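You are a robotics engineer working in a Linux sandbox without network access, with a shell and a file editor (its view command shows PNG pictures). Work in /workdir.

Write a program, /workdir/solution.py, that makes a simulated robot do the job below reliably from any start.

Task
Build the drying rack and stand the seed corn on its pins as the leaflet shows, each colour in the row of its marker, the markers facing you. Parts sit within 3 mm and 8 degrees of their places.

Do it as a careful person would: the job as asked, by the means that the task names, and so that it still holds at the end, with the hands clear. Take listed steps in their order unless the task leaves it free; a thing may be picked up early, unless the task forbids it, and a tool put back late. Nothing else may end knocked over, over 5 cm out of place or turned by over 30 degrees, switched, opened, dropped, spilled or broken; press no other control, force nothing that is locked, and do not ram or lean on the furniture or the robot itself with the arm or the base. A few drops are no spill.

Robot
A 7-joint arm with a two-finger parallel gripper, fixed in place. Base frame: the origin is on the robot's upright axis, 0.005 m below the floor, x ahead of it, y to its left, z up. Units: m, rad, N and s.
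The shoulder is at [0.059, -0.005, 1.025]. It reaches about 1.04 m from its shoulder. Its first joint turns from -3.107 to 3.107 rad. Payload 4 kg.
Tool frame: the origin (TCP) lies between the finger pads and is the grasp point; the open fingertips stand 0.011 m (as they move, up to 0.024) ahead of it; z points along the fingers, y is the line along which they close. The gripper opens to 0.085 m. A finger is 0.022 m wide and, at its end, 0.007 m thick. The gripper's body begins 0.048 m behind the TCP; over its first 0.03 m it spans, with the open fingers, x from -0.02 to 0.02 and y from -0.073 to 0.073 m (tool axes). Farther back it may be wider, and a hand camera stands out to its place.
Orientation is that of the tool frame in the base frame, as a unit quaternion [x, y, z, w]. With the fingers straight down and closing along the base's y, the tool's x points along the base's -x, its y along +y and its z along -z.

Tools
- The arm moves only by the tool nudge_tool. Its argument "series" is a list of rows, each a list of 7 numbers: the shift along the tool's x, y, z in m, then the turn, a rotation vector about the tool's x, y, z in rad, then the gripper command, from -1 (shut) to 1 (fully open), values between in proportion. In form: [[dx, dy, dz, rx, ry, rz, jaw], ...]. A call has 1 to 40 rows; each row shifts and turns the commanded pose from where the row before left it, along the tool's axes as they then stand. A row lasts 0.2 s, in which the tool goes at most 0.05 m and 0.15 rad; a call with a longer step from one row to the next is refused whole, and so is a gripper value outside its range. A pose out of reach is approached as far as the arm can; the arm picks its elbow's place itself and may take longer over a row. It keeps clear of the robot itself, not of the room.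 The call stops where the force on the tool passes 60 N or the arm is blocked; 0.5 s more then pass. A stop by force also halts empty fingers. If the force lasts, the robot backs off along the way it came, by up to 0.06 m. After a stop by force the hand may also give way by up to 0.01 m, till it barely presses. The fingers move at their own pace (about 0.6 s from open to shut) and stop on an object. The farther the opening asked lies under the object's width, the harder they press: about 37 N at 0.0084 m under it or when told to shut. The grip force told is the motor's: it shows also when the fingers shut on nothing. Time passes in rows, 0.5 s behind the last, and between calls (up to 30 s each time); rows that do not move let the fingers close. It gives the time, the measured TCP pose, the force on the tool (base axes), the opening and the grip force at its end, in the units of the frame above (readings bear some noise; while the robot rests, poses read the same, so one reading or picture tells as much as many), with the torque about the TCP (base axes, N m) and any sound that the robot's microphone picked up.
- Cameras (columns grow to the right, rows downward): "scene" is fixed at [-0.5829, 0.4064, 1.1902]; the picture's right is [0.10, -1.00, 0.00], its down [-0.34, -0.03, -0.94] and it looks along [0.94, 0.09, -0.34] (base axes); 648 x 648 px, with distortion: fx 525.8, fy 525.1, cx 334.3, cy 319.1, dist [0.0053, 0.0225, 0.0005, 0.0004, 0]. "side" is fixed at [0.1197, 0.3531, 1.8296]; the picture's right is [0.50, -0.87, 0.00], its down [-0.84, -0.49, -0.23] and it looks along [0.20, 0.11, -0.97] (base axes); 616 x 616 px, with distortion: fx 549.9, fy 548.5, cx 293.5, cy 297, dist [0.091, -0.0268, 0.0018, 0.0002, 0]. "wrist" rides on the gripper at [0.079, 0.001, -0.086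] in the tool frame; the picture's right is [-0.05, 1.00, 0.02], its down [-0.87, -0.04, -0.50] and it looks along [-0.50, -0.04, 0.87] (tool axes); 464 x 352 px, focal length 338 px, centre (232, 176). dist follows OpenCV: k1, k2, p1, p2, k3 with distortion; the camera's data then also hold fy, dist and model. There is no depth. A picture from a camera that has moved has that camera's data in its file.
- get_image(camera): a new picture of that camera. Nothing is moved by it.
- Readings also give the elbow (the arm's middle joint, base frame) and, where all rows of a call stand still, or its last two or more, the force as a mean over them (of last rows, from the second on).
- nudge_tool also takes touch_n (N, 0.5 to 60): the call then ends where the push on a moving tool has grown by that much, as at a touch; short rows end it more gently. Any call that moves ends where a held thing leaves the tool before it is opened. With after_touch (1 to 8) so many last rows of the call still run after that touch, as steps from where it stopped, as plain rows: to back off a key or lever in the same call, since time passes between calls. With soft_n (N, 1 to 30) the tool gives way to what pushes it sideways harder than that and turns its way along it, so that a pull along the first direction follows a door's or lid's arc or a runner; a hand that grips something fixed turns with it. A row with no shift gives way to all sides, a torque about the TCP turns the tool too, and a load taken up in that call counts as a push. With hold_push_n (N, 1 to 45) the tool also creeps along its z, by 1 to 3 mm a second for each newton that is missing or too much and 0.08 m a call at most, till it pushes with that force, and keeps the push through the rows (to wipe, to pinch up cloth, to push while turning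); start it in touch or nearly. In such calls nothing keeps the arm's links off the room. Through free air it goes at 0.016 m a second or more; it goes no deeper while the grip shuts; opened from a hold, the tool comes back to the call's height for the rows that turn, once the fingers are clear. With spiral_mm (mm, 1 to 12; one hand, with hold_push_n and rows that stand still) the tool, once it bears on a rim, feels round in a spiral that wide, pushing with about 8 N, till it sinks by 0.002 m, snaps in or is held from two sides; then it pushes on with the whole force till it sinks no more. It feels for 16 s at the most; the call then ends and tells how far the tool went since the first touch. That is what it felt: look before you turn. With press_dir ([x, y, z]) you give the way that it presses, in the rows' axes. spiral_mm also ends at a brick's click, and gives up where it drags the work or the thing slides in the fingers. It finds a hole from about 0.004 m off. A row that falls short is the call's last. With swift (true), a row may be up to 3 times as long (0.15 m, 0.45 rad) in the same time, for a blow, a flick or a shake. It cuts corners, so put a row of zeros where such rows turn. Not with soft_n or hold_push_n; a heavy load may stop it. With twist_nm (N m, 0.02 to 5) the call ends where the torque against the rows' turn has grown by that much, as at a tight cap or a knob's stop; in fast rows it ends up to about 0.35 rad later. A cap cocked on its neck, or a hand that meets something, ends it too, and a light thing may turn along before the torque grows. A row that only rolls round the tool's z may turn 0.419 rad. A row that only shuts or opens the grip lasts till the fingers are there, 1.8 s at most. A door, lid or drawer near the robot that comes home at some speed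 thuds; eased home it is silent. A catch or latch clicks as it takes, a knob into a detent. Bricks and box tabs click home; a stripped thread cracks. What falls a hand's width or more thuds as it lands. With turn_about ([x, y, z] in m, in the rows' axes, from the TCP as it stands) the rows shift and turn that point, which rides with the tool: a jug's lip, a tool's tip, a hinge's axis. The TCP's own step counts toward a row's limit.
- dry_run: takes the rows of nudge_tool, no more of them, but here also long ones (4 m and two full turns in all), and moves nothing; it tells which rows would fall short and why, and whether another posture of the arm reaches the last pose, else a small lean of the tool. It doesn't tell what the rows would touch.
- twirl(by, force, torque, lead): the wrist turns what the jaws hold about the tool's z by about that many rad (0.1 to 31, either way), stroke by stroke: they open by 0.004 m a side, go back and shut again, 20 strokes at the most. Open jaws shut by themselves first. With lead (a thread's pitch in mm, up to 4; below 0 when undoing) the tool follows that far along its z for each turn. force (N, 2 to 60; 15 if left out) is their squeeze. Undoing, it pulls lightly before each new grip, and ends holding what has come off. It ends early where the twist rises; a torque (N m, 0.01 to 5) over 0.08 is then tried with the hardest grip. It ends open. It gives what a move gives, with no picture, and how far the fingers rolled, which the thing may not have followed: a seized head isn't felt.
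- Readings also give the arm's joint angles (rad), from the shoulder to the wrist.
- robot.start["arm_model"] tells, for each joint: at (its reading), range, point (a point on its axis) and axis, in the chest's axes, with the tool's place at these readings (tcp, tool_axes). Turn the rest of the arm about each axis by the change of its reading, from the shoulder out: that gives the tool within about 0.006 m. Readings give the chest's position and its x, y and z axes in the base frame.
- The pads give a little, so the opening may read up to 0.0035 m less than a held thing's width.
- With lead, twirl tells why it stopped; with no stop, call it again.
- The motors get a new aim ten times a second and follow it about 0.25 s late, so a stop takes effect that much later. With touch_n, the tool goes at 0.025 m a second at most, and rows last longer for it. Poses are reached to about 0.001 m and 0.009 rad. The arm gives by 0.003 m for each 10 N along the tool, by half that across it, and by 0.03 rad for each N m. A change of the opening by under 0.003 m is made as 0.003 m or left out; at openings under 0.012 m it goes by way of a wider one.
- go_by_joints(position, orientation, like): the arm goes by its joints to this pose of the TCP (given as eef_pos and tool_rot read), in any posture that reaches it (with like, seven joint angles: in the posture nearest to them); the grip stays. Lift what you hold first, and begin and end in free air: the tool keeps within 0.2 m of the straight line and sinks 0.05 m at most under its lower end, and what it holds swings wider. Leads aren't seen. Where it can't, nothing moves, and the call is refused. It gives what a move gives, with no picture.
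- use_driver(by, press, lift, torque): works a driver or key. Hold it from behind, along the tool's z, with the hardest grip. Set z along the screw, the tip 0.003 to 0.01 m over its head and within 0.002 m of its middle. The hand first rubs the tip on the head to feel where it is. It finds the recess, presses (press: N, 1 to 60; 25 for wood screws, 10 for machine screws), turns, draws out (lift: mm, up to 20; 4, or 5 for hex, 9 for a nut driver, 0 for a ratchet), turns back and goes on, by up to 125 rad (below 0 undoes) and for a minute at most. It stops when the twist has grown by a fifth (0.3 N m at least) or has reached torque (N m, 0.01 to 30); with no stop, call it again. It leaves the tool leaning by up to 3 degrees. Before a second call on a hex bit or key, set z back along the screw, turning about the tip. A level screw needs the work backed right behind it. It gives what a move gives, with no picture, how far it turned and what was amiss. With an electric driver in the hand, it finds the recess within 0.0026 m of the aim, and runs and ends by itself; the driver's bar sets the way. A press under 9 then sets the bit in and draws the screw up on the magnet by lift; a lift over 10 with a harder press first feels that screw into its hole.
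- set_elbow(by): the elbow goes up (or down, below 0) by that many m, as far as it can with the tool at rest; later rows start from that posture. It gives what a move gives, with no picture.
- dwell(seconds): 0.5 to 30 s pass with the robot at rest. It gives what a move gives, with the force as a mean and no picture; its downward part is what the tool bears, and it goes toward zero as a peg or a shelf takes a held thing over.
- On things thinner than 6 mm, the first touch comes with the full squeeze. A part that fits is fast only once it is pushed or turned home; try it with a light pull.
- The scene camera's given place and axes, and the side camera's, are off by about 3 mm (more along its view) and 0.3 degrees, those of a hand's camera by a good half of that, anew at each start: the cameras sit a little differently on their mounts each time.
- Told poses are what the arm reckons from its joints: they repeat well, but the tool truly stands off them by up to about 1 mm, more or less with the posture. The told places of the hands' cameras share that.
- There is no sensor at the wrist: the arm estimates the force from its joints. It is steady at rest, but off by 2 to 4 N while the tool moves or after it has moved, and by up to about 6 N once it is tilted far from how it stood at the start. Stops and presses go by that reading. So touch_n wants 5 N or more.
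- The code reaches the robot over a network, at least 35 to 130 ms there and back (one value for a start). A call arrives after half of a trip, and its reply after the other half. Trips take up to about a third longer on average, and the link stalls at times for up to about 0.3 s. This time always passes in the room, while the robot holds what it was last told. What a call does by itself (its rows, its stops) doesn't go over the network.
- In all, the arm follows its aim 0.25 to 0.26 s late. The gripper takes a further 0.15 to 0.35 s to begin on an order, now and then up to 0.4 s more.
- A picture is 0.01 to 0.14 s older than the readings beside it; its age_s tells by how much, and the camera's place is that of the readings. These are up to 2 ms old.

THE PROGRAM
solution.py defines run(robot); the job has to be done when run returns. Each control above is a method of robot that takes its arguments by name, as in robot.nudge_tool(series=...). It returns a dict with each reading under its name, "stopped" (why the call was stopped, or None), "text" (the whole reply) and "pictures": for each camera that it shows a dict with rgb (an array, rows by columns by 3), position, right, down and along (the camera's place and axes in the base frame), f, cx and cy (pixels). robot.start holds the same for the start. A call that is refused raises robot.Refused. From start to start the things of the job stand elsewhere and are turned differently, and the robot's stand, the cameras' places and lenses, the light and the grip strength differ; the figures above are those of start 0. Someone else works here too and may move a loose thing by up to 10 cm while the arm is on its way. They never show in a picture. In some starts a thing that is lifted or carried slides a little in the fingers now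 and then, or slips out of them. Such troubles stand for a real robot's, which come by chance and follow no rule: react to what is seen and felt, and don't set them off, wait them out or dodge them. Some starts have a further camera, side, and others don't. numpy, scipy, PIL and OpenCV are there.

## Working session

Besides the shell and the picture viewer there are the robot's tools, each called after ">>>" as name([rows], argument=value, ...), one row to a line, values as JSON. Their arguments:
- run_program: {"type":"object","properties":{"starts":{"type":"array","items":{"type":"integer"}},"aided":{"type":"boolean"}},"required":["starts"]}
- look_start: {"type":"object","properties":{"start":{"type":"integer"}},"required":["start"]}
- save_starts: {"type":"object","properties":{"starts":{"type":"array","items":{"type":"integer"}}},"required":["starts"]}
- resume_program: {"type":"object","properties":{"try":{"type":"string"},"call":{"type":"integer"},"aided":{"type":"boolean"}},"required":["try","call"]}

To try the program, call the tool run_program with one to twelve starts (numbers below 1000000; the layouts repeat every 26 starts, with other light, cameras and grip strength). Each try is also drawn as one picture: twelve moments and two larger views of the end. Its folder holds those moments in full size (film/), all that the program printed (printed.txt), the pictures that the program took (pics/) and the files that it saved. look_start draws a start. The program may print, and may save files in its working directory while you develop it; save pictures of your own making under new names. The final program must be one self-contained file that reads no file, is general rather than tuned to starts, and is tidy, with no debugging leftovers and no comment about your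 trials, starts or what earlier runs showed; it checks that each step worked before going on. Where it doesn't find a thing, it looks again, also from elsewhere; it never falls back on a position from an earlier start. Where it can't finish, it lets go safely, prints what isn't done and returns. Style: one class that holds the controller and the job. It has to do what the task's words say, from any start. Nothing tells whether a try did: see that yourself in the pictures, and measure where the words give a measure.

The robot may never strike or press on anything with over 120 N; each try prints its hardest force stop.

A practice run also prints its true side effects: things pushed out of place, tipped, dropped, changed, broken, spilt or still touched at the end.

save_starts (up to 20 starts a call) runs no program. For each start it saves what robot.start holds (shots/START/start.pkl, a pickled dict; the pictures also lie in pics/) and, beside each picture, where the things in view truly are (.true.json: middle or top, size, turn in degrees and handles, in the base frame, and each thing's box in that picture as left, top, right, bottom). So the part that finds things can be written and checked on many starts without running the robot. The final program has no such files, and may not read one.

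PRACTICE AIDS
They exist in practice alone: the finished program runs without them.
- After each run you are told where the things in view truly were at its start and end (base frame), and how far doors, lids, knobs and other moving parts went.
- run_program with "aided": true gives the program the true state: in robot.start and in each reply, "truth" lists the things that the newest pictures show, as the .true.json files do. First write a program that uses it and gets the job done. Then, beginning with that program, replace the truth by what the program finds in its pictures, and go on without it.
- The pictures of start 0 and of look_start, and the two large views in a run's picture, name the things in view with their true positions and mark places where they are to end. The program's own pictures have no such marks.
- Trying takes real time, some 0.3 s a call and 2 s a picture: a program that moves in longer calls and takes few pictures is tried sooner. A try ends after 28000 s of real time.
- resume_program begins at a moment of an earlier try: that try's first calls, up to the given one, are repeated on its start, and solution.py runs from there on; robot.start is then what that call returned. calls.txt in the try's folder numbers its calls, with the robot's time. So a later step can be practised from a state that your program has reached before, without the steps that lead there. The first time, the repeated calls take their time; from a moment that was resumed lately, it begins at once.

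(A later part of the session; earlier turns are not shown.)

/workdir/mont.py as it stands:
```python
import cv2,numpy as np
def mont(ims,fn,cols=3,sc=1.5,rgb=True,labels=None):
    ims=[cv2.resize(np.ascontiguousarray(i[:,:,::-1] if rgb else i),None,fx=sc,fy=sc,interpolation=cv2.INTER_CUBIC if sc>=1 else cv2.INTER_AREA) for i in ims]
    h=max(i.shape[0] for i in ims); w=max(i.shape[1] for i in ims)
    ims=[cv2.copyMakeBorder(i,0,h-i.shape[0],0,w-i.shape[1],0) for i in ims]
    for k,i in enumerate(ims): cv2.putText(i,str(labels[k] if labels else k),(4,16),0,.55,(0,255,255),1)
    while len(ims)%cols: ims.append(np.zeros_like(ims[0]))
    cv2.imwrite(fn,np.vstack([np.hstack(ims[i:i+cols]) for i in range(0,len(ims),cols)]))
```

```bash
cd /workdir && cat src/40_find.py src/50_scene.py
```

```text
    # ------------------------------------------------------------------ searching

    def chart(self, centre, half, cell):
        """A level grid round a point: columns to the robot's right, rows away from it."""
        axes = turn((bearing(centre - self.shoulder) - np.pi / 2) * Z)
        frame = pose((*centre[:2], 0), axes) @ pose((-half[0], -half[1], 0))
        return SimpleNamespace(frame=frame, cell=cell, size=tuple(int(2 * h / cell) for h in half), layers={})

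    def flatten(self, view, image, chart, height):
        """An image of a view as it lies on a chart at some height."""
        local = inverse(self.camera(view)) @ shifted(chart.frame, height * Z)
        lens = np.array([[view.f, 0, view.centre[0]], [0, view.f, view.centre[1]], [0, 0, 1]])
        warp = lens @ local[:3, [0, 1, 3]] * (chart.cell, chart.cell, 1)
        return cv2.warpPerspective(image, warp, chart.size, flags=cv2.WARP_INVERSE_MAP | cv2.INTER_LINEAR)

    def layer(self, name, views, chart, height):
        """The views' mean of one of their maps on a level plane. What truly lies that high comes out sharp."""
        level = round(height / (2 * chart.cell))
        if (name, level) not in chart.layers:
            total = 0
            for view in views:
                if name == "seen":
                    image = view.free
                elif name in ("cos", "sin"):
                    angle = 2 * bearing(chart.frame[:3, :3].T @ view.told[:3, 0]) - (name == "sin") * np.pi / 2
                    image = (self.maps(view)["edges"] * complex(np.exp(1j * angle))).real * view.free
                    image = cv2.GaussianBlur(image, (0, 0), 400 * chart.cell - 0.6)
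                else:
                    image = view.free * np.prod([self.maps(view)[word] for word in name.split()], axis=0)
                total = total + self.flatten(view, image, chart, 2 * chart.cell * level)
            if name != "seen":
                total = total / (self.layer("seen", views, chart, height) + 0.4)
            chart.layers[name, level] = total
        return chart.layers[name, level]

    def sweep(self, part, views, chart, count):
        """Slides and turns a part, which rests over the origin, across a chart. Gives its likeliest poses."""
        shape = self.shapes[part.kind]
        above = SimpleNamespace(told=pose(50 * Z, FINGERS_DOWN), f=50 * 300.0, centre=np.zeros(2))
        points, along = self.outline(part, above, [])
        points, along = points[abs(along[:, 2]) < 0.4], along[abs(along[:, 2]) < 0.4]
        core = self.core(part)
        filling = part.colour + " busy" * (part.kind == "ear")
        (columns, rows), step = chart.size, 2 * chart.cell / shape.radius

        def gather(terms, yaw):
            total = np.zeros((rows, columns), np.float32)
            for name, point, weight in terms:
                i, j = np.clip(np.rint((axes @ point)[:2] / chart.cell), 1 - np.array(chart.size), np.array(chart.size) - 1).astype(int)
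                into = total[max(0, -j):rows - max(0, j), max(0, -i):columns - max(0, i)]
                field = self.layer(name, views, chart, point[2])
                cv2.scaleAdd(field[max(0, j):rows + min(0, j), max(0, i):columns + min(0, i)], weight, into, into)
            return total

        period = SYMMETRY[part.kind] * DEG if part.pose[2, 2] > 0.9 else 2 * np.pi
        best, best_yaw = np.zeros((2, rows, columns), np.float32)
        for yaw in np.arange(0, period, max(step, 15 * DEG * (part.kind == "ear"))):
            axes = turn(yaw * Z)
            normals = -np.exp(2j * (bearing(along.T) + yaw)) / len(points)
            edges = gather([*zip(repeat("cos"), points, normals.real), *zip(repeat("sin"), points, normals.imag)], yaw)
            filled = gather(zip(repeat(filling), core, repeat(1 / len(core))), yaw)
            score = (edges + 0.3 * (part.kind in ("ear", "leaflet"))) * filled ** 2
            best_yaw[score > best] = yaw
            best = np.maximum(best, score)
        peaks = np.argwhere((best == cv2.dilate(best, np.ones((7, 7)))) & (best > 0.02))
        peaks = sorted(peaks, key=lambda peak: -best[tuple(peak)])[:count]
        return [(best[j, i], chart.frame @ pose((i * chart.cell, j * chart.cell, 0), turn(best_yaw[j, i] * Z)) @ part.pose)
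                for j, i in peaks]

    def sight(self, part, view):
        """The share of a part that lies open to a view."""
        points, eye = self.skin(part)[::7], self.camera(view)[:3, 3]
        seen = sample(view.free, self.project(view, points)) > 0.99
        if seen.any():
            seen &= self.in_the_open(points, eye, self.neighbours(part, 0.1))
        return seen.mean()

    def refit(self, part, views, slack=3.0, level=False):
        """Fits a part, which may be off by some mm, to the views that show it best; if level, it keeps
        its height and tilt. Gives how sure it is that the part is there, from 0 to 1."""
        shape, upright = self.shapes[part.kind], part.pose[2, 2] > 0.98
        sights = [self.sight(part, view) for view in views]
        views = [views[i] for i in np.argsort(sights)[::-1][:5] if sights[i] > 0.2]
        if not views:
            return 0.0
        shift = slack * np.array([2 if part.colour == "wood" else 1, 1, 1])
        if level:
            spin = 1e-3 if part.kind == "ear" and upright else slack * MM / shape.radius / DEG
            shift[2], tilt, axes = 0.3, (0.1, 0.1, spin), turn(bearing(part.pose[:3, 0]) * Z)
        else:
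            half, axes = np.ptp(shape.skin, axis=0) / 2, part.pose[:3, :3]
            tilt = np.minimum(slack * MM / np.sqrt(half @ half - half ** 2) / DEG, 8)
            if upright:
                tilt[:2] = np.minimum(tilt[:2], slack / 2)
            if part.kind == "ear":
                tilt[2] = 1e-3
        return self.fit([part], views, shift, tilt, axes) * np.sqrt(self.filled(part, views))

    def filled(self, part, views):
        """How far the inside of a part's outline has the part's colour."""
        core, shares = self.core(part), [0.5]
        for view in views:
            pixels = self.project(view, core)
            seen = (sample(view.free, pixels) > 0.99) & self.in_the_open(core, view.told[:3, 3], self.neighbours(part, 0.1))
            shares += list(sample(self.maps(view)[part.colour], pixels)[seen])
        return np.mean(shares)

    def overlaps(self, part, leeway=4 * MM):
        return any(self.distance(other, self.skin(part)).min() < -leeway
                   or self.distance(other, self.core(part)).min() < 2 * MM
                   or self.distance(part, self.core(other)).min() < -leeway for other in self.neighbours(part, 0))

    def hunt(self, kind, colour, count, views, chart, grounds=(0, MAT_HEIGHT), least=SURE):
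        """Searches views for so many more parts of a kind and colour, and adds those that it is sure of."""
        guesses = []
        for rest, ground in product(RESTS[kind], grounds):
            model = self.new_part(kind, shifted(self.resting(kind, rest), (self.table + ground) * Z), colour)
            places = (self.new_part(kind, place, colour) for _, place in self.sweep(model, views, chart, 40))
            guesses += [part for part in places if not self.overlaps(part, 12 * MM)][:3 + 3 * count]
        guesses += [self.new_part(kind, self.seat_pose(seat), colour) for seat in self.open_seats() if seat.kind == kind]
        scores = [self.refit(part, views) * min(1, 0.5 + 0.25 * sum(self.sight(part, view) for view in views))
                  for part in guesses]
        found = []
        for index in np.argsort(scores)[::-1]:
            if len(found) < count and scores[index] > least and not self.overlaps(guesses[index]):
                guesses[index].score = scores[index]
                found.append(guesses[index])
                self.parts.append(guesses[index])
        return found

    # ------------------------------------------------------------------ what is where

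    def find_base(self):
        """Looks along an arc, first where the room's camera points, till it finds the base.
        The base then gives the table's height, the kit's size and the camera's seat."""
        scene = self.robot.start["pictures"]["scene"]
        eye, along = np.array(scene["position"]), np.array(scene["along"])
        middle = self.azimuth(eye + along * (TABLE_HEIGHTS.mean() - eye[2]) / along[2])
        for azimuth in middle + np.array([0, 0.9, -0.9, 1.8, -1.8]):
            spots = [np.append((self.shoulder + 0.55 * heading(azimuth + a))[:2], TABLE_HEIGHTS.mean())
                     for a in (-0.45, 0, 0.45)]
            views = [self.look_at(spot, 0.5) for spot in spots]
            self.balance_white(views)
            chart, guesses = self.chart(spots[1], (0.4, 0.3), 4 * MM), []
            for height in TABLE_HEIGHTS:
                guesses += self.sweep(self.new_part("base", pose(height * Z)), views, chart, 1)
            if guesses and self.measure_base(max(guesses, key=lambda guess: guess[0])[1], views):
                return
        raise RuntimeError("the rack's base was not found")

    def balance_white(self, views):
        """Takes the brightest things in the views, the mats and the leaflet, for white."""
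        pixels = np.vstack([view.rgb[view.free > 0][::17] for view in views])
        low, high = np.percentile(pixels.min(1), (85, 97))
        self.white = np.median(pixels[(pixels.min(1) >= low) & (pixels.min(1) <= high)], axis=0)

    def measure_base(self, place, views):
        base, scale = self.new_part("base", place), self.scale
        if self.calibrate(base, views) > 0.7:
            self.table, middle = base.pose[2, 3], self.middle(base)
            views = views + [self.look_at(middle, 0.4)]
            for height, roll in ((0.22, -2.2), (0.16, -0.8), (0.22, 0.8), (0.16, 2.2)):
                self.travel(pose(middle + height * Z, tool_axes(self.azimuth(middle) + roll)))
                views.append(self.look())
            self.fit([base], views[-5:], (8, 8, 1), (0.01, 0.01, 2))
            if self.calibrate(base, views[-5:]) > 0.7:
                self.base, self.table, self.parts = base, base.pose[2, 3], [base]
                return True
        self.camera_fix = np.eye(4)
        self.set_scale(scale)
        return False

    def scan(self, offset=0.0):
        """Views of the whole work area, from two arcs."""
        middle = self.azimuth(self.middle(self.base)) + offset
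        angles = np.linspace(-0.9, 0.9, 7)
        places = [(0.56, a) for a in angles] + [(0.76, a) for a in angles[::-1]]
        return [self.look_at(np.append((self.shoulder + reach * heading(middle + a))[:2], self.table), 0.45)
                for reach, a in places]

    def survey(self):
        """Finds the leaflet, the loose parts and the mats."""
        middle = self.middle(self.base)
        away = heading(self.azimuth(middle))
        views = self.scan()
        self.balance_white(views)
        behind = middle + 0.32 * away + 0.1 * Z
        for asides in ((0.08, -0.08), (-0.3, 0.3)):
            slanted = [self.look_at(behind, 0.45, 0.75, aside) for aside in asides]
            found = self.hunt("leaflet", "white", 1, views + slanted, self.chart(behind, (0.7, 0.35), 5 * MM), [0], 0.7)
            if found:
                self.leaflet = found[0]
                break
        else:
            raise RuntimeError("the leaflet was not found")
        self.complete(views, middle, WORK_AREA, 0.65)
        if self.missing():
            self.complete(views + self.scan(0.15), middle, WORK_AREA)
        self.map_floor(views)

    def missing(self):
        counts = [(kind, colour, count - sum((p.kind, p.colour) == (kind, colour) for p in self.parts))
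                  for kind, colour, count in KIT]
        return [entry for entry in counts if entry[2]]

    def complete(self, views, centre, half, least=SURE):
        """Searches views for the parts that are missing, on the table, the mats and the base."""
        chart = self.chart(centre, half, 2 * MM)
        grounds = (0, MAT_HEIGHT) + (BASE_TOP * self.mm,) * bool(self.seats)
        for kind, colour, count in self.missing():
            self.hunt(kind, colour, count, views, chart, grounds, least)

    def inspect(self, target):
        """Looks at a place from two sides and brings the loose parts there up to date.
        What is no longer where it was is searched for, in ever wider circles."""
        views = [self.look_at(target, 0.3, aside=aside) for aside in (0.06, -0.06)]
        before, gone = self.missing(), []
        for part in self.loose():
            if sum(self.sight(part, view) for view in views) > 0.9 or norm(self.middle(part) - target) < 0.03:
                if self.refit(part, views) < SURE:
                    gone.append(part)
        if not gone:
            return views
        self.parts = [part for part in self.parts if not any(part is other for other in gone)]
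        centre = np.append(self.middle(gone[0])[:2], self.table)
        away = heading(self.azimuth(centre))
        wider = views + [self.look_at(centre + out * away, 0.42, aside=aside)
                         for out, aside in ((-0.04, -0.1), (0.08, 0), (-0.04, 0.1))]
        self.complete(wider, centre, (0.32, 0.32), 0.62)
        if any(entry not in before for entry in self.missing()):
            self.complete(wider + self.scan(), self.middle(self.base), WORK_AREA)
        return views

    def loose(self):
        return [part for part in self.parts if part.kind not in ("base", "leaflet") and not part.seat]

    def rack(self):
        return [self.base] + [part for part in self.parts if part.seat]

    def track_rack(self, views, slack=2.0):
        """Follows the rack, which stands loose on the table, in new views. False if it isn't there."""
        before = [part.pose for part in self.rack()]
        if self.fit(self.rack(), views, (slack, slack, 0.3), (0.01, 0.01, slack / 3)) > SURE:
            return True
        for part, place in zip(self.rack(), before):
            part.pose = place
        return False

    def find_rack(self):
        """Looks at the rack from above, and searches for it if it has been moved."""
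        middle = self.middle(self.base)
        views = [self.look_at(middle, 0.42, aside=aside) for aside in (-0.07, 0.07)]
        if self.track_rack(views, 4):
            return views
        views += [self.look_at(middle + out * heading(self.azimuth(middle)), 0.5) for out in (-0.06, 0.08)]
        model = self.new_part("base", pose(self.table * Z))
        for _, place in self.sweep(model, views, self.chart(middle, (0.35, 0.35), 3 * MM), 4):
            if place[:3, 0] @ self.base.pose[:3, 0] < 0:
                place = place @ HALF_TURN
            move = place @ inverse(self.base.pose)
            for part in self.rack():
                part.pose = move @ part.pose
            if self.track_rack(views, 4):
                return views
            for part in self.rack():
                part.pose = inverse(move) @ part.pose
        raise RuntimeError("the rack was not found again")

    def cells(self, points):
        """The places of points on the floor's chart, as (column, row)."""
        return carry(inverse(self.floor.frame), points)[..., :2] / self.floor.cell

    def footprint(self, clouds):
        """The cells of the floor's chart that lie under some clouds of points."""
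        mask = np.zeros(self.floor.size[::-1], np.uint8)
        for points in clouds:
            cv2.fillConvexPoly(mask, cv2.convexHull(self.cells(points).round().astype(np.int32)), 1)
        return mask

    def gaps(self, mask):
        """Each cell's signed distance from the marked cells."""
        return ((ndimage.distance_transform_edt(mask == 0) - ndimage.distance_transform_edt(mask))
                * self.floor.cell).astype(np.float32)

    def map_floor(self, views):
        """Charts the mats, and the part of the table that is known to be there: that between the things."""
        floor = self.floor = self.chart(self.middle(self.base), WORK_AREA, 2 * MM)
        rows, columns = np.indices(floor.size[::-1]) * floor.cell
        floor.places = carry(floor.frame, np.stack([columns, rows, np.full_like(rows, self.table)], -1))
        things = [self.skin(part) for part in self.parts]
        outside = self.gaps(self.footprint([np.vstack(things)]))
        white = self.layer("white", views, floor, self.table + MAT_HEIGHT) > 0.45
        white &= (outside < 0.09) & (self.gaps(self.footprint(map(self.skin, (self.base, self.leaflet)))) > 5 * MM)
        white = ndimage.binary_opening(white, iterations=2)
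        bridges = self.gaps(self.footprint(self.skin(part) for part in self.parts if part.kind == "rail")) < 0.01
        labels, count = ndimage.label(white | bridges)
        patches = [patch for patch in (white & (labels == n + 1) for n in range(count)) if patch.sum() > 300]
        floor.mats = self.footprint(floor.places[patch] for patch in patches)
        floor.table = self.footprint([np.vstack(things + [floor.places[p] for p in patches if outside[p].mean() < 0.01])])
        floor.heights = (MAT_HEIGHT * (self.gaps(floor.mats) < 3 * MM)).astype(np.float32)
        floor.places[..., 2] += floor.heights
        floor.bare = np.zeros(floor.size[::-1], bool)
        for view in views:
            self.note_bare_ground(view)

    def note_bare_ground(self, view):
        """Marks the cells in which a view shows no sharp edge: no peg, holder, cable or rim."""
        smooth = cv2.erode(self.maps(view)["smooth"] * view.free, np.ones((7, 7)))
        self.floor.bare |= self.flatten(view, smooth, self.floor, self.table + MAT_HEIGHT) > 0.99

    def read_colours(self, groups, view):
        """Which of three groups of ears on the leaflet is which colour, and by how much that reading leads."""
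        shifts, patch = np.array(list(product(range(-6, 7, 2), (-3, 0, 3)))), list(product((-1, 1), range(-4, 5, 2)))
        places = np.array(groups)[:, :, None] + patch + shifts[:, None, None, None]
        pixels = self.project(view, carry(self.leaflet.pose, self.on_sheet(places.reshape(-1, 2)) * MM))
        if sample(view.free, pixels).min() < 0.9:
            return None, 0.0
        tints = -np.diff(np.log(sample(view.rgb, pixels) + 8)).reshape(len(shifts), 3, -1, 2).mean(2)
        tints -= tints.mean(1, keepdims=True)
        scores = {order: (tints * [heading(COLOURS[colour][0] * DEG)[:2] for colour in order]).sum((1, 2)).max()
                  for order in permutations(COLOURS)}
        best, second = sorted(scores, key=scores.get, reverse=True)[:2]
        return best, scores[best] - scores[second]

    def read_leaflet(self):
        """The colours of the rows from front to back, and the order in which their ears go on."""
        centre = carry(self.leaflet.pose, self.on_sheet([(SHEET[0] * 0.6, SHEET[1] * 0.35)])[0] * MM)
        readings = []
        for aside in (0, -0.05, 0.05, -0.02):
            view = self.look_at(centre, 0.38, 0.75, aside)
            self.fit([self.leaflet], [view], 2, 0.3)
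            (rows, lead), (steps, other_lead) = (self.read_colours(s, view) for s in (PICTURED_ROWS, STEP_ICONS))
            if rows and steps and (min(lead, other_lead) > 0.1 or (rows, steps) in readings):
                return rows, steps
            readings.append((rows, steps))
        raise RuntimeError("the leaflet's colours could not be read")
```

```bash
cd /workdir && cat src/60_plan.py
```

```text
    # ------------------------------------------------------------------ planning

    def headroom(self, points):
        """How high the lowest of some points is over the table and the mats."""
        mats = sample(self.floor.heights, self.cells(points)) if self.floor else 0
        return (points[:, 2] - self.table - mats).min()

    def clearance(self, tool, opening, own=None, hold=None):
        """The gap between the hand and everything but its own part, up to 0.04 m. With a hold,
        that part counts with the hand. Little room over the ground is enough."""
        boxes, into = self.hand_boxes(opening), inverse(tool)
        points = carry(tool, corners(boxes))
        if hold is not None:
            points = np.vstack([points, carry(tool @ inverse(hold), self.shapes[own.kind].skin)])
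        gap = min(0.04, 4 * (self.headroom(points) - 0.5 * MM))
        low, high = points.min(0) - 0.04, points.max(0) + 0.04
        for part in self.parts:
            skin = self.skin(part)
            if part is not own and (skin.max(0) > low).all() and (skin.min(0) < high).all():
                near = skin[((skin > low) & (skin < high)).all(1)]
                gap = min(self.distance(part, points).min(), box_distance(carry(into, near), boxes).min(initial=gap))
        return gap

    def grasps(self, part):
        """Ways to hold a part as it rests, each with the tool's pose in the part's frame and a cost."""
        shape, grasps = self.shapes[part.kind], []
        up = part.pose[2, :3]
        for x, z, width, across, cost in GRIP_PLACES[part.kind]:
            rolls = np.array([0, 180]) * DEG + (across == "x") * np.pi / 2
            if part.kind == "ear":
                rolls = np.arange(0, 360, 15) * DEG + bearing(up) * (up[2] < 0.98)
            width *= self.mm
            for roll, pitch in product(rolls, PITCHES):
                axes = turn(roll * Z) @ turn(pitch * Y) @ FINGERS_DOWN
                lean = np.arccos(np.clip(-up @ axes[:, 2], -1, 1))
                if lean > MOST_LEAN or abs(up @ axes[:, 1]) > 0.52:
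                    continue
                tips = np.array([x, 0, z]) * self.mm + GRIP_DEPTH * axes[:, 2]
                ends = tips + np.array(list(product((-0.011, 0.011), (-width / 2 - 0.011, 0, width / 2 + 0.011), [0]))) @ axes.T
                lack = max(0, 2.5 * MM - self.headroom(carry(part.pose, ends)))
                hold = pose(tips + lack * up - finger_tip(width) * axes[:, 2], axes)
                if lack < 14 * MM and box_distance(carry(inverse(hold), shape.skin), self.hand_boxes(width + 0.01)).min() > 2 * MM:
                    grasps.append(SimpleNamespace(hold=hold, width=width, cost=cost + 40 * lack))
        return grasps

    def effort(self, tool):
        """The cost of working at a tool pose, for the arm's reach and the hand's lean."""
        lean = np.arccos(np.clip(-tool[2, 2], -1, 1))
        if lean > MOST_LEAN:
            return np.inf
        strain = max(self.strain(tool), self.strain(shifted(tool, 0.07 * Z)))
        return strain ** 2 + lean ** 2 + 0.3 * lean if strain < 1 else np.inf

    def plan(self, part, goals, least=0.5 * MM):
        """The cheapest way to take a part and set it down at one of some poses, or None."""
        known = {}

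        def measure(what, tool, *more):
            key = (what.__name__, (tool.round(3) + 0.0).tobytes())
            if key not in known:
                known[key] = what(tool, *more)
            return known[key]

        def tightness(gap):
            return 3 * max(0, 1 - gap / (9 * MM)) ** 2 if gap > least else np.inf

        pairs = []
        for grasp in self.grasps(part):
            failures = sum(np.allclose(part.pose @ grasp.hold, tool, atol=0.015) for tool in self.failed_grasps)
            cost = grasp.cost + failures + measure(self.effort, part.pose @ grasp.hold)
            if cost < np.inf:
                pairs += [(cost + measure(self.effort, goal @ grasp.hold), grasp, goal) for goal in goals]
        best, lowest = None, np.inf
        for cost, grasp, goal in sorted(pairs, key=lambda pair: pair[0]):
            if cost >= lowest:
                break
            gap = measure(self.clearance, part.pose @ grasp.hold, grasp.width + FINGER_PLAY, part)
            cost += tightness(gap)
            if cost < lowest:
                cost += tightness(measure(self.clearance, goal @ grasp.hold, grasp.width + FINGER_PLAY, part))
            if cost < lowest:
                best, lowest = SimpleNamespace(part=part, grasp=grasp, goal=goal, gap=gap, cost=cost), cost
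        return best

    def free_spots(self, part, radius, keep_off=()):
        """A few places on bare, level ground within easy reach, with much room round them."""
        floor, places = self.floor, self.floor.places
        level = self.gaps(~floor.bare | (floor.table == 0) | (abs(self.gaps(floor.mats)) < 3 * MM))
        room = self.gaps(self.footprint([self.skin(other) for other in self.parts if other is not part] + list(keep_off)))
        score = (np.minimum(room, 0.12) + np.minimum(level - radius, 0.02) - 0.04 * norm(places - self.middle(part))
                 - 0.5 * np.maximum(abs(norm((places - self.shoulder)[..., :2]) - 0.56) - 0.05, 0))
        score[(level < radius) | (room < radius + 0.012)] = -np.inf
        spots = []
        while len(spots) < 6 and score.max() > -np.inf:
            spots.append(places[np.unravel_index(score.argmax(), score.shape)])
            score[norm(places - spots[-1]) < 0.08] = -np.inf
        return spots

    def plan_upright(self, part, spots):
        plans = (self.plan(part, [pose(spot, turn(yaw * Z)) for yaw in np.arange(0, 360, 30) * DEG]) for spot in spots)
        return next(filter(None, plans), None)

    def plan_aside(self, part, keep_off=()):
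        """A way to set a part down in the open: upright, or else lying so that it can be stood up next."""
        shape, before = self.shapes[part.kind], part.pose
        stands = self.free_spots(part, norm(shape.skin[shape.skin[:, 2] < 5 * MM]).max() + 5 * MM, keep_off)
        plan = self.plan_upright(part, stands)
        if plan or before[2, 2] > 0.9:
            return plan
        lying, plans = shifted(before, -np.append(self.middle(part)[:2], self.skin(part)[:, 2].min())), []
        for spot, yaw in product(self.free_spots(part, shape.radius, keep_off)[:4], (-1.5, -1.0, 1.0, 1.5)):
            yaw += self.azimuth(spot) + np.pi - bearing(before[:3, 2])
            plan = self.plan(part, [pose(spot, turn(yaw * Z)) @ lying])
            if plan:
                part.pose = plan.goal
                then = self.plan_upright(part, [spot] + stands)
                part.pose = before
                plan.cost += 3 + (then.cost if then else 20)
                plans.append(plan)
        return min(plans, key=lambda plan: plan.cost, default=None)

    def plan_room(self, part):
        """A way to set aside an ear or marker that stands too close to a part."""
        near = [(self.distance(part, self.skin(other)).min(), other) for other in self.neighbours(part, 0.05)
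                if other.colour in COLOURS and not other.seat]
        plans = (self.plan_aside(other) for gap, other in sorted(near, key=lambda pair: pair[0]) if gap < 0.05)
        return next(filter(None, plans), None)

    def plan_base_path(self, angle):
        """Poses that turn the base by about an angle, sliding it clear of what stands round it,
        and their cost. Ears and markers in the way cost less, as they can be set aside."""
        small = [part for part in self.loose() if part.colour in COLOURS]
        large = [part for part in self.loose() if part.colour not in COLOURS] + [self.leaflet]
        fixed = np.minimum(self.gaps(self.floor.mats) + 3 * MM, self.gaps(self.footprint(map(self.skin, large))))
        movable = self.gaps(self.footprint(map(self.skin, small)))
        beyond, centre = self.gaps(self.floor.table), self.base.pose[:3, 3]
        rim = self.skin(self.base)[self.shapes["base"].skin[:, 2] < MM] - centre
        steps = np.arange(-20, 21) * 4 * MM
        shifts = np.stack(np.meshgrid(steps, steps, [0], indexing="ij"), -1)[:, :, 0]
        yaws = np.concatenate([np.zeros(4), np.sign(angle) * np.arange(0, abs(angle) + FACING / 2, 5 * DEG)])
        stride = -0.05 * np.hypot(*np.mgrid[-3:4, -3:4]) ** 1.5
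        costs, totals = [np.where(norm(shifts) < MM, 0.0, 1e6)], [np.full(shifts.shape[:2], np.inf)]
        for yaw in yaws[1:]:
            cells = self.cells(centre + shifts[:, :, None] + rim @ turn(yaw * Z).T)
            overhang = np.maximum(sample(beyond, cells).max(-1), 0)
            cost = (8 * np.maximum(0, 1 - sample(fixed, cells).min(-1) / 0.016) ** 2 + (overhang / 0.06) ** 4
                    + 4 * np.clip(1 - sample(movable, cells).min(-1) / 0.02, 0, 0.65) ** 2)
            costs.append(ndimage.grey_erosion(costs[-1], structure=stride) + cost)
            totals.append(costs[-1] + 40 * norm(shifts) + 1000 * overhang + 12 * ((yaw - angle) / FACING) ** 2
                          + 1e6 * (abs(yaw - angle) > 0.8 * FACING))
        last, i, j = np.unravel_index(np.argmin(totals), np.shape(totals))
        path = []
        for k in range(last, 0, -1):
            path.append(pose(centre + shifts[i, j], turn(yaws[k] * Z) @ self.base.pose[:3, :3]))
            before = np.pad(costs[k - 1], 3, constant_values=np.inf)[i:i + 7, j:j + 7] - stride
            i, j = np.add((i - 3, j - 3), np.unravel_index(before.argmin(), before.shape))
        return np.min(totals), path[::-1]
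```

```bash
cd /workdir && cat src/70_job.py; cat dev.py; cat ds.py; cat ed.py
```

```text
    # ------------------------------------------------------------------ handling

    def pick(self, plan):
        """Takes a part and lifts it, after a last look from right above it."""
        part, grasp = plan.part, plan.grasp
        tips = carry(part.pose @ grasp.hold, finger_tip(grasp.width) * Z)
        skin = self.skin(part)
        depth = skin[norm((skin - tips)[:, :2]) < 0.05, 2].max() - tips[2] + 0.012
        self.travel(shifted(part.pose @ grasp.hold, max(depth, 0.04) * Z), grasp.width + FINGER_PLAY + np.clip(plan.gap - 2 * MM, 0, 0.01))
        if self.refit(part, [self.look()], 1.5, level=True) < 0.8 * SURE:
            self.rise(0.05)
            raise RuntimeError(f"the {self.name(part)} is no longer where it was")
        tool = part.pose @ grasp.hold
        self.move(shifted(tool, (depth - 6 * MM) * Z), 0.01)
        self.move(tool, 4 * MM, touch_n=9)
        if self.tool[2, 3] - tool[2, 3] < 5 * MM:
            opening = self.opening
            self.grip(0)
            if abs(self.opening - grasp.width) < 0.2 * grasp.width + 2 * MM:
                self.held, self.hold = part, inverse(part.pose) @ self.tool
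                self.hold = self.centred(self.hold, grasp.hold)
                part.width, part.origin = self.opening, part.pose
                self.rise(0.025, 5 * MM)
                self.rise(0.045)
                self.check_hold()
                return
            self.grip(opening)
        self.failed_grasps.append(tool)
        self.rise(depth + 0.02)
        raise RuntimeError(f"the fingers did not get hold of the {self.name(part)}")

    @staticmethod
    def centred(hold, planned):
        """A hold after the fingers have drawn the part to their middle and squared it."""
        off = inverse(planned) @ hold
        return planned @ pose(off[:3, 3] * (1, 0, 1), turn(turn_of(off) * Y))

    def see_hold(self, view):
        """Measures how the part sits between the fingers now: about as before, or else far from that."""
        contact, fits = carry(self.tool, (finger_tip(self.opening) - GRIP_DEPTH) * Z), [(SURE, self.held.pose)]
        for slack, doubt in ((1, 0), (3, 0.04)):
            self.held.pose = fits[0][1]
            shift, tilt = (2 * slack, 0.4, 2 * slack), (0.7, 3 * slack, 0.3)
            fits.append((self.fit([self.held], [view], shift, tilt, self.tool[:3, :3], contact) - doubt, self.held.pose))
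        self.held.pose = max(fits, key=lambda fit: fit[0])[1]
        self.hold = inverse(self.held.pose) @ self.tool

    def lower(self, goal, depth):
        """Lowers the held part to a pose, feeling its way over the last stretch. Gives how far above it stopped."""
        tool = goal @ self.hold
        for height in (0.012, 0.004):
            self.move(shifted(tool, (depth + height) * Z), 0.01)
        self.move(shifted(tool, -5 * MM * Z), 2 * MM, touch_n=8)
        self.check_hold()
        return self.tool[2, 3] - tool[2, 3]

    def release(self):
        part, self.held, self.hold = self.held, None, None
        gap = self.clearance(self.tool, self.opening + FINGER_PLAY, part)
        self.grip(self.opening + FINGER_PLAY + np.clip(gap, 2 * MM, 0.01))
        self.rise(0.02, 5 * MM)
        self.rise(max(0.02, self.skin(part)[:, 2].max() + 0.045 - self.tool[2, 3]))

    def set_down(self, goal):
        self.travel(shifted(goal @ self.hold, 0.04 * Z))
        self.see_hold(self.look())
        self.lower(goal, 0.012)
        self.release()

    def let_go(self):
        """Puts a part that is still in the hand back where it came from."""
        try:
            if self.held:
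                self.set_down(self.held.origin)
        except RuntimeError as trouble:
            print(f"While putting a part back: {trouble}.")

    def seat_pose(self, seat):
        """Where a seat is: on the base, or on the rail that bears its pin."""
        place = self.base.pose @ seat.pose
        if seat.colour in COLOURS and seat.needs[0].part:
            rail = seat.needs[0].part.pose
            pins = carry(rail, np.array([(x, 0, RAIL_TOP) for x in PIN_X]) * self.mm)
            place[:2, 3] = pins[norm(pins - place[:3, 3]).argmin(), :2]
        return place

    def insert(self, seat, turned):
        """Brings the held part to its seat and lets go once it is home. False if it won't go in."""
        depth = ENTRY_DEPTH[seat.kind] * self.mm
        self.travel(shifted(self.seat_pose(seat) @ turned @ self.hold, (depth + HOVER[seat.kind]) * Z))
        for aside in SEARCH_STEPS:
            view = self.look()
            self.see_hold(view)
            if not self.track_rack([view], 1.5):
                raise RuntimeError("the rack is no longer where it was")
            if seat.colour in COLOURS:
                self.fit([seat.needs[0].part], [view], (0.7, 0.5, 0.1), 0.05, self.base.pose[:3, :3])
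            goal = shifted(self.seat_pose(seat) @ turned, turn(bearing(self.tool[:3, 0]) * Z) @ (*aside, 0) * MM)
            if self.lower(goal, depth) < 2.5 * MM:
                self.release()
                return True
            self.move(shifted(goal @ self.hold, (depth + HOVER[seat.kind]) * Z), 0.01)
        return False

    def seat_turns(self, seat):
        """The poses in which a part sits rightly in a seat."""
        return [self.seat_pose(seat) @ pose(axes=turn(yaw * DEG * Z)) for yaw in range(0, 360, SYMMETRY[seat.kind])]

    def check_seat(self, seat, part, views):
        """Notes whether a part sits in a seat, as the views show it."""
        place = max(self.seat_turns(seat), key=lambda place: place[:3, 0] @ part.pose[:3, 0])
        if part.colour == "wood":
            seen = self.fit([part], views, (3, 1.5, 2), (0.3 if part.kind == "rail" else 1, 1, 0.5), place[:3, :3])
            off = self.core(part) - carry(place, self.shapes[part.kind].core)
            sits = norm(off[:, :2]).max() < 2.5 * MM and abs(off[:, 2]).max() < 3.2 * MM
        else:
            seen, off = self.refit(part, views, 3), inverse(place) @ part.pose
            angle = norm(swing_to(off[:3, 2]) if part.kind == "ear" else turn_of(off))
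            sits = norm(off[:2, 3]) < 4 * MM and abs(off[2, 3]) < 4.5 * MM and angle < 6 * DEG
        sits = sits and seen > 0.8 * SURE
        seat.part, part.seat = (part, seat) if sits else (None, None)
        return sits

    # ------------------------------------------------------------------ the job

    def facing_error(self):
        """The turn that would make the base's long side face the robot."""
        return wrap(self.azimuth(self.middle(self.base)) - bearing(self.base.pose[:3, 1]), np.pi)

    def face_base(self):
        """Turns the base to face the robot, if it doesn't; what is in its way is set aside first."""
        for _ in range(10):
            try:
                self.find_rack()
                angle = self.facing_error()
                if abs(angle) < FACING:
                    break
                ways = [angle] + [angle - np.sign(angle) * np.pi] * int(abs(angle) > 50 * DEG)
                _, path = min(map(self.plan_base_path, ways), key=lambda way: way[0])
                swept = [self.new_part("base", place) for place in path]
                in_way = [part for part in self.loose() if part.colour in COLOURS
                          and min(self.distance(base, self.skin(part)).min() for base in swept[4:]) < 8 * MM]
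                if in_way:
                    self.set_aside(in_way[0], [self.skin(base) for base in swept])
                else:
                    self.drag_base(path)
            except RuntimeError as trouble:
                print(f"While turning the base: {trouble}.")
                self.let_go()
        if self.base.pose[:3, 1] @ (self.middle(self.base) - self.shoulder) < 0:
            self.base.pose = self.base.pose @ HALF_TURN

    def set_aside(self, part, keep_off=()):
        self.inspect(self.middle(part))
        if any(part is other for other in self.parts):
            plan = self.plan_aside(part, keep_off)
            if not plan:
                raise RuntimeError(f"there is no way to set the {self.name(part)} aside")
            self.pick(plan)
            self.set_down(plan.goal)

    def drag_base(self, path):
        """Slides the base through poses by its rim, one finger in a slot, watching how it follows."""
        opening = (BASE_HALF[0] - SLOT_X + SLOT_HALF[0]) * self.mm - 7.2 * MM
        grip_at = (SLOT_X * self.mm + 3.6 * MM + opening / 2, 0, BASE_TOP * self.mm - 6 * MM + finger_tip(opening))
        holds = [end @ pose(grip_at, tool_axes(yaw)) @ pose(0.035 * X)
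                 for end in (np.eye(4), HALF_TURN) for yaw in (np.pi / 2, -np.pi / 2)]

        def cost(hold):
            tools = [place @ hold for place in path]
            return sum(min(self.effort(tool), 5) + 5 * (self.clearance(tool, opening, self.base) < 4 * MM) for tool in tools)

        hold = min(holds, key=cost)
        self.travel(shifted(self.base.pose @ hold, 0.04 * Z), opening)
        if not self.track_rack([self.look()], 1.5):
            raise RuntimeError("the base is no longer where it was")
        for height in (0.02, 0.01):
            self.move(shifted(self.base.pose @ hold, height * Z), 0.01)
        self.move(self.base.pose @ hold, 2 * MM, touch_n=10)
        if self.tool[2, 3] - (self.base.pose @ hold)[2, 3] < 3 * MM:
            self.grip(0)
            self.rise(3 * MM)
            for place in path + path[-1:]:
                goal = place @ inverse(self.base.pose) @ self.tool
                goal[2, 3] = self.tool[2, 3]
                if np.allclose(goal, self.tool, atol=2 * MM):
                    continue
                if self.clearance(goal, opening, self.base) < 2 * MM or not self.move(goal, 5 * MM, touch_n=20):
                    break
                self.base.pose = place
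                if self.fit([self.base], [self.look()], (2, 2, 0.5), (0.01, 0.01, 3), pivot=self.tool[:3, 3]) < SURE:
                    break
            self.rise(-3 * MM)
            self.grip(opening)
            self.move(pose(self.tool[:3, 3], (self.base.pose @ hold)[:3, :3]))
        self.rise(0.02, 5 * MM)
        self.rise(0.05)

    def lay_out_seats(self, rows, steps):
        """Lists the places of all parts on the base, in the leaflet's order."""
        def seat(kind, colour, position, needs, yaw=0.0):
            self.seats.append(SimpleNamespace(kind=kind, colour=colour, needs=needs, part=None, tries=0,
                                              pose=pose(np.array(position) * self.mm, turn(yaw * Z))))
            return self.seats[-1]

        sides = [seat("side", "wood", (x, 0, SLOT_FLOOR), [], np.pi / 2) for x in (SLOT_X, -SLOT_X)]
        levels = SLOT_FLOOR + np.array(STEP_TOPS) - NOTCH_DEPTH - LAP_DEPTH
        rails = [seat("rail", "wood", (0, y, z), sides) for y, z in zip(NOTCH_X, levels)]
        for kind, pins in (("marker", PIN_X[:1]), ("ear", PIN_X[1:])):
            for colour, x in product(steps, pins):
                row = rows.index(colour)
                seat(kind, colour, (x, NOTCH_X[row], levels[row] + RAIL_TOP), [rails[row]])

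    def parts_for(self, seat, within=np.inf):
        """The loose parts that suit a seat, up to some distance from it."""
        return [part for part in self.loose() if (part.kind, part.colour) == (seat.kind, seat.colour)
                and norm((part.pose - self.seat_pose(seat))[:2, 3]) < within]

    def plan_for(self, seat):
        """The best next move toward filling a seat: straight there, or to a place for a better grip."""
        goals = self.seat_turns(seat)
        stages = (lambda part: self.plan(part, goals),
                  lambda part: self.plan(part, [goals[0] @ HALF_TURN]) if part.kind == "side" else self.plan_aside(part),
                  self.plan_room,
                  lambda part: self.plan(part, goals, -4 * MM))
        for stage in stages:
            plans = [plan for plan in map(stage, self.parts_for(seat, 0.03) or self.parts_for(seat)) if plan]
            if plans:
                return min(plans, key=lambda plan: plan.cost)
        raise RuntimeError(f"no {self.name(seat)} is within reach")

    def fill(self, seat):
        """Makes one move toward filling a seat, and checks how it came out."""
        if not self.parts_for(seat):
            seat.tries += 2
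            self.complete(self.scan(0.04 * seat.tries), self.middle(self.base), WORK_AREA)
        views = self.inspect(self.middle(self.plan_for(seat).part))
        if self.parts_for(seat, 0.01) and self.track_rack(views):
            if self.check_seat(seat, self.parts_for(seat, 0.02)[0], views):
                return
        plan = self.plan_for(seat)
        turned = inverse(self.seat_pose(seat)) @ plan.goal
        self.pick(plan)
        if norm(turned[:3, 3]) > MM:
            self.set_down(plan.goal)
        elif self.insert(seat, turned):
            self.check_seat(seat, plan.part, self.find_rack())
        else:
            raise RuntimeError(f"the {self.name(seat)} did not go home")

    def open_seats(self):
        """The empty seats that are ready for their parts."""
        return [seat for seat in self.seats if not seat.part and seat.tries < MOST_TRIES
                and all(other.part for other in seat.needs)]

    def check_rack(self):
        """Looks whether the parts still sit, those that bear others excepted."""
        views = self.find_rack()
        bearing_seats = [id(needed) for seat in self.seats if seat.part for needed in seat.needs]
        for seat in self.seats:
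            if seat.part and id(seat) not in bearing_seats:
                self.check_seat(seat, seat.part, views)

    def build(self):
        """Fills the seats in their order. After any trouble, and when none is left, it checks the rack."""
        while self.open_seats():
            seat = self.open_seats()[0]
            seat.tries += 1
            try:
                self.fill(seat)
                if self.open_seats():
                    continue
            except RuntimeError as trouble:
                print(f"Trying again: {trouble}.")
                self.let_go()
            self.check_rack()

    def run(self):
        try:
            self.find_base()
            self.survey()
            self.lay_out_seats(*self.read_leaflet())
            self.face_base()
            self.build()
        except (RuntimeError, self.robot.Refused) as trouble:
            print(f"Giving up: {trouble}.")
            self.let_go()
        undone = [self.name(seat) for seat in self.seats if not seat.part]
        if not self.seats:
            print("Not done: the rack is not built.")
        elif undone:
            print("Not in place:", ", ".join(undone))
        elif abs(self.facing_error()) > 1.5 * FACING:
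            print("Not done: the rack is built, but does not face the robot.")
        else:
            print("The rack is built and filled.")


def run(robot):
    RackBuilder(robot).run()
# ---- development wrapper (never part of the final file)
import pickle as _pk, copy as _cp, time as _tm, traceback as _tb, sys as _sys
np.set_printoptions(precision=2, suppress=True, linewidth=220)
_LOG = open("log.txt", "w", buffering=1)
def P(T):
    return "[%.1f %.1f %.1f | yaw %.2f tilt %.2f]" % (*(T[:3, 3] * 1e3), bearing(T[:3, 0]) / DEG, np.arccos(np.clip(T[2, 2], -1, 1)) / DEG)
class Spy:
    def __init__(s, r):
        s._r = r; s.start = dict(r.start); s.Refused = r.Refused; s.n = 0; s.truth = None; s.t = 0
        s.start.setdefault("arm_model", {'point': [[0.06, 0.0, -0.1284], [0.0587, -0.0052, 0.0], [0.117, -0.026, 0.2012], [0.1736, -0.0353, 0.4037], [0.3226, 0.0839, 0.3196], [0.3998, 0.142, 0.2762], [0.3999, 0.1424, 0.1087]], 'tcp': [0.4001, 0.1426, -0.0333]})
    def __getattr__(s, name):
        def f(**k):
            o = getattr(s._r, name)(**k); s.n += 1; s.t = o.get("time", s.t)
            if name == "get_image": s.truth = o.get("truth")
            if "eef_pos" in o: s.last = o
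            extra = [l for l in o["text"].split("\n") if l.split(":")[0] not in ("time", "eef_pos", "tool_rot", "ft_force", "torque", "gripper_width", "gripper_force", "joint angles", "elbow", "joints allow a turn about the tool's z of", "chest position", "chest axes", "taken", "every row is in reach")]
            extra = [l for l in extra if "mean" not in l]
            if extra: L("   >>", name, {a: b for a, b in k.items() if a != "series"}, " / ".join(extra)[:260])
            return o
        return f
_print = print
def print(*a): L("PRINT", *a); _print(*a)
def L(*a): _print("%d %.0fs" % (SPY.n, SPY.t), *a, file=_LOG)
class Dev(RackBuilder):
    def __init__(s, robot):
        s.meta = []; s.snaps = []; s.states = []
        super().__init__(robot)
    def make_view(s, picture, tool, opening):
        v = super().make_view(picture, tool, opening); v.id = len(s.meta)
        s.meta.append(({k: x for k, x in picture.items() if k != "rgb"}, tool, opening, SPY.truth, SPY.n)); return v
    def true_of(s, part):
        T = [t for t in SPY.truth or [] if part.kind in t["name"]]
        if not T: return ""
        t = min(T, key=lambda t: norm(t["centre"] - s.middle(part))); d = (s.middle(part) - t["centre"]) * 1e3
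        return "TRUE%s t%s" % ((d @ np.column_stack([heading(bearing(s.tool[:3, 0])), heading(bearing(s.tool[:3, 0]) + np.pi / 2), Z])).round(1), t["tilt"]) if norm(d) < 30 else ""
    def state(s):
        d = {k: v for k, v in s.__dict__.items() if k not in ("robot", "meta", "snaps", "floor", "states")}
        return _pk.dumps(d)
    def fit(s, group, views, *a, **k):
        who = [_sys._getframe(i).f_code.co_name for i in (1, 2)]
        if "hunt" in who: return super().fit(group, views, *a, **k)
        part = group[0]; st = s.state(); before = part.pose.copy(); m0 = s.middle(part); r = super().fit(group, views, *a, **k)
        s.snaps.append(dict(n=SPY.n, group=[i for g in group for i, p in enumerate(s.parts) if p is g], state=st, after=[p.pose for p in group], views=[v.id for v in views], a=a, k=k, fix=s.camera_fix, scale=s.scale, who=who, r=r))
        if "inspect" not in who or r < .65 or norm(s.middle(part) - m0) > .003:
            L("  f#%d" % (len(s.snaps) - 1), who[who[0] == "refit"], s.name(part), "v%d" % views[-1].id, "%.2f" % r, "d", ((s.middle(part) - m0) * 1e3).round(1), (turn_of(part.pose @ inverse(before)) / DEG).round(1), s.true_of(part))
        return r
    def mark(s, name):
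        s.states.append((SPY.n, name, s.state())); return "s#%d" % (len(s.states) - 1)
    def hunt(s, kind, colour, count, views, *a, **k):
        m = s.mark("hunt"); F = super().hunt(kind, colour, count, views, *a, **k)
        L("hunt", m, kind, colour, count, "v%d-%d" % (views[0].id, views[-1].id), ["%.2f%s" % (p.score, "" if p.pose[2, 2] > .9 else "L") for p in F], "MISSING" * (len(F) < count)); return F
    def calibrate(s, base, views):
        r = super().calibrate(base, views); L("cal %.2f %.3f" % (r, s.scale), P(base.pose), s.true_of(base)); return r
    def read_leaflet(s):
        r = super().read_leaflet(); L("leaflet", r, "v%d" % (len(s.meta) - 1)); return r
    def unwind(s):
        L("UNWIND", s.joints, _sys._getframe(1).f_code.co_name); super().unwind()
    def fill(s, seat):
        L("=== FILL", [q is seat for q in s.seats].index(True), s.name(seat), "try", seat.tries, s.mark("fill")); s.dump(); super().fill(seat)
    def pick(s, plan):
        t = plan.part.pose @ plan.grasp.hold; g = plan.goal @ plan.grasp.hold
        L("pick", s.mark("pick"), s.name(plan.part), P(plan.part.pose), "cost %.1f gap %.0f/%.0f lean %.0f/%.0f strain %.1f/%.1f" % (plan.cost, plan.gap * 1e3, 1e3 * s.clearance(g, plan.grasp.width + FINGER_PLAY, plan.part), np.arccos(-t[2, 2] * .999999) / DEG, np.arccos(-g[2, 2] * .999999) / DEG, s.strain(t), s.strain(g)), (plan.grasp.hold[:3, 3] * 1e3).round())
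        super().pick(plan); L("  held w %.1f" % (s.opening * 1e3), SPY.last["gripper_force"])
    def lower(s, goal, *a, **k):
        r = super().lower(goal, *a, **k); L("  lower short %.1f" % (r * 1e3), "xy", ((s.held.pose - goal)[:2, 3] * 1e3).round(1), "F", SPY.last["ft_force"], "JAM" * int(r > .0025)); return r
    def check_seat(s, seat, part, views):
        r = super().check_seat(seat, part, views); L("  seat", s.name(part), "ok" if r else "NOT SEATED", P(inverse(s.base.pose @ seat.pose) @ part.pose)); return r
    def drag_base(s, path):
        L("drag", s.mark("drag"), len(path), P(s.base.pose), P(path[-1])); super().drag_base(path)
    def dump(s):
        _pk.dump((s.meta, s.snaps), open("rec.pkl", "wb"))
        if s.floor: s.floor.layers = {}
        _pk.dump((s.states, s.floor), open("states.pkl", "wb"))
def run(robot):
    global SPY
    SPY = Spy(robot); b = Dev(SPY); t0 = _tm.time(); c0 = _tm.process_time()
    try: main(b)
    except Exception: L(_tb.format_exc()); print(_tb.format_exc()[-500:])
    finally: b.dump(); L("real %.0f cpu %.0f" % (_tm.time() - t0, _tm.process_time() - c0))
def main(b): b.run()
import pickle,glob,cv2,numpy as np,os
from core import *
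from mont import mont
np.set_printoptions(precision=2,suppress=True,linewidth=200)
def load(run):
    S=pickle.load(open(run+'/shots.pkl','rb'))
    fs=sorted(glob.glob(run+'/pics/*_wrist.png'))[1:]
    assert len(fs)==len(S)
    for s,f in zip(S,fs): s[1]['rgb']=cv2.imread(f)[:,:,::-1].copy()
    return S
RUNS=sorted(glob.glob('runs/005_*'))
class Fake:
    def __init__(s): s.start=pickle.load(open('/workdir/shots/0/start.pkl','rb'))
    def get_image(s,camera): return s.start
def mkb(): return RackBuilder(Fake())
def kind_of(t): return [k for k in ("base", "side", "rail", "marker", "ear") if k in t["name"]][0]
def col_of(t): return ([c for c in COLOURS if t["name"].startswith(c)] + ["wood"])[0]
def true_part(b,t):
    kind=kind_of(t); R = turn(Z * (t["yaw"] + (90 if kind == "side" else 0)) * DEG)
    p=b.new_part(kind, pose(np.array(t["centre"]) - b.shapes[kind].middle[2] * Z, R), col_of(t)); p.tilt=t['tilt']; p.centre=np.array(t['centre']); return p
def scene(r,cal=True):
    """builder, views (with .name), true parts"""
    S=load(r); b=mkb(); V=[]
    for n,p,o,t in S:
        v=b.make_view(p,pose(o['eef_pos'],Rotation.from_quat(o['tool_rot']).as_matrix()),o['gripper_width']); v.name=n; v.id=len(V); V.append(v)
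    b.mount=inverse(V[0].tool)@V[0].told
    T=[]
    for s in S:
        for t in s[3]:
            if not any(u['name']==t['name'] and norm(np.subtract(u['centre'],t['centre']))<.015 for u in T): T.append(t)
    T.sort(key=lambda t:'base' not in t['name'])
    b.set_scale(T[0]['size'][0]/.32); P=[true_part(b,t) for t in T]
    if cal: b.calibrate(P[0],[v for v in V if v.name in('cal','survey')])
    return b,V,P
def draw(b,v,parts,sc=2,col=(0,255,0),crop=None):
    im=cv2.resize(v.rgb,None,fx=sc,fy=sc,interpolation=cv2.INTER_CUBIC).clip(0,255).astype('u1')
    for p in parts:
        pts,_=b.outline(p,v,[])
        for u in (b.project(v,pts)+.5)*sc-.5: cv2.circle(im,tuple(np.clip(u,-9,9999).round().astype(int).tolist()),1 if sc>1.5 else 0,col,-1)
    if crop:
        c=(b.project(v,b.middle(parts[0]))*sc); im=cv2.getRectSubPix(im,(crop,crop),tuple(map(float,c)))
    return im
def rec(run):
    meta,snaps=pickle.load(open(run+'/rec.pkl','rb')); b=mkb()
    fs=sorted(glob.glob(run+'/pics/*_wrist.png'),key=lambda f:int(os.path.basename(f).split('_')[0]))[-len(meta):]
    class Vs(dict):
        def __missing__(s,i):
            p,tool,op,truth,n=meta[i]; p=dict(p,rgb=cv2.imread(fs[i])[:,:,::-1]); v=b.make_view(p,tool,op); v.id=i; v.truth=truth; v.n=n; v.raw=p['rgb']; s[i]=v; return v
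    V=Vs(); V.count=len(meta); b.mount=inverse(V[0].tool)@V[0].told
    if snaps: b.camera_fix=snaps[-1]['fix']; b.set_scale(snaps[-1]['scale'])
    return b,V,snaps
def setwhite(b,S):
    px=np.vstack([v.rgb[v.free>0][::17] for v in S]); m=px.min(1); lo,hi=np.percentile(m,(85,97)); b.white=np.median(px[(m>=lo)&(m<=hi)],0)
def at(b,s,after=True):
    """load the state of a fit snap; gives its group"""
    b.__dict__.update(pickle.loads(s['state'])); b.set_scale(b.scale); G=[b.parts[k] for k in s['group']]
    if after:
        for g,a in zip(G,s['after']): g.pose=a
    return G
def truth_of(b,v,p):
    T=[t for t in v.truth or [] if p.kind in t['name']]
    t=min(T,key=lambda t:norm(t['centre']-b.middle(p)),default=None)
    return t if t and norm(t['centre']-b.middle(p))<.03 else None
import glob
def sub(a,b):
    fs=[f for f in glob.glob('/workdir/src/*.py') if a in open(f).read()]
    assert len(fs)==1,(fs,a[:70]); s=open(fs[0]).read(); assert s.count(a)==1,(s.count(a),a[:70]); open(fs[0],'w').write(s.replace(a,b))
def meth(name,new):
    """replace a whole method/function (new may be '' or hold several)"""
    import re
    for f in glob.glob('/workdir/src/*.py'):
        s=open(f).read(); m=re.search(r'^( *)(@staticmethod\n *)?def %s\(.*\n((\1 .*)?\n)*'%name,s,re.M)
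        if m:
            new=new.strip('\n'); open(f,'w').write(s[:m.start()]+(new+('\n\n' if m.group(1) else '\n\n\n') if new else '')+s[m.end():]); return
    assert 0,name
```

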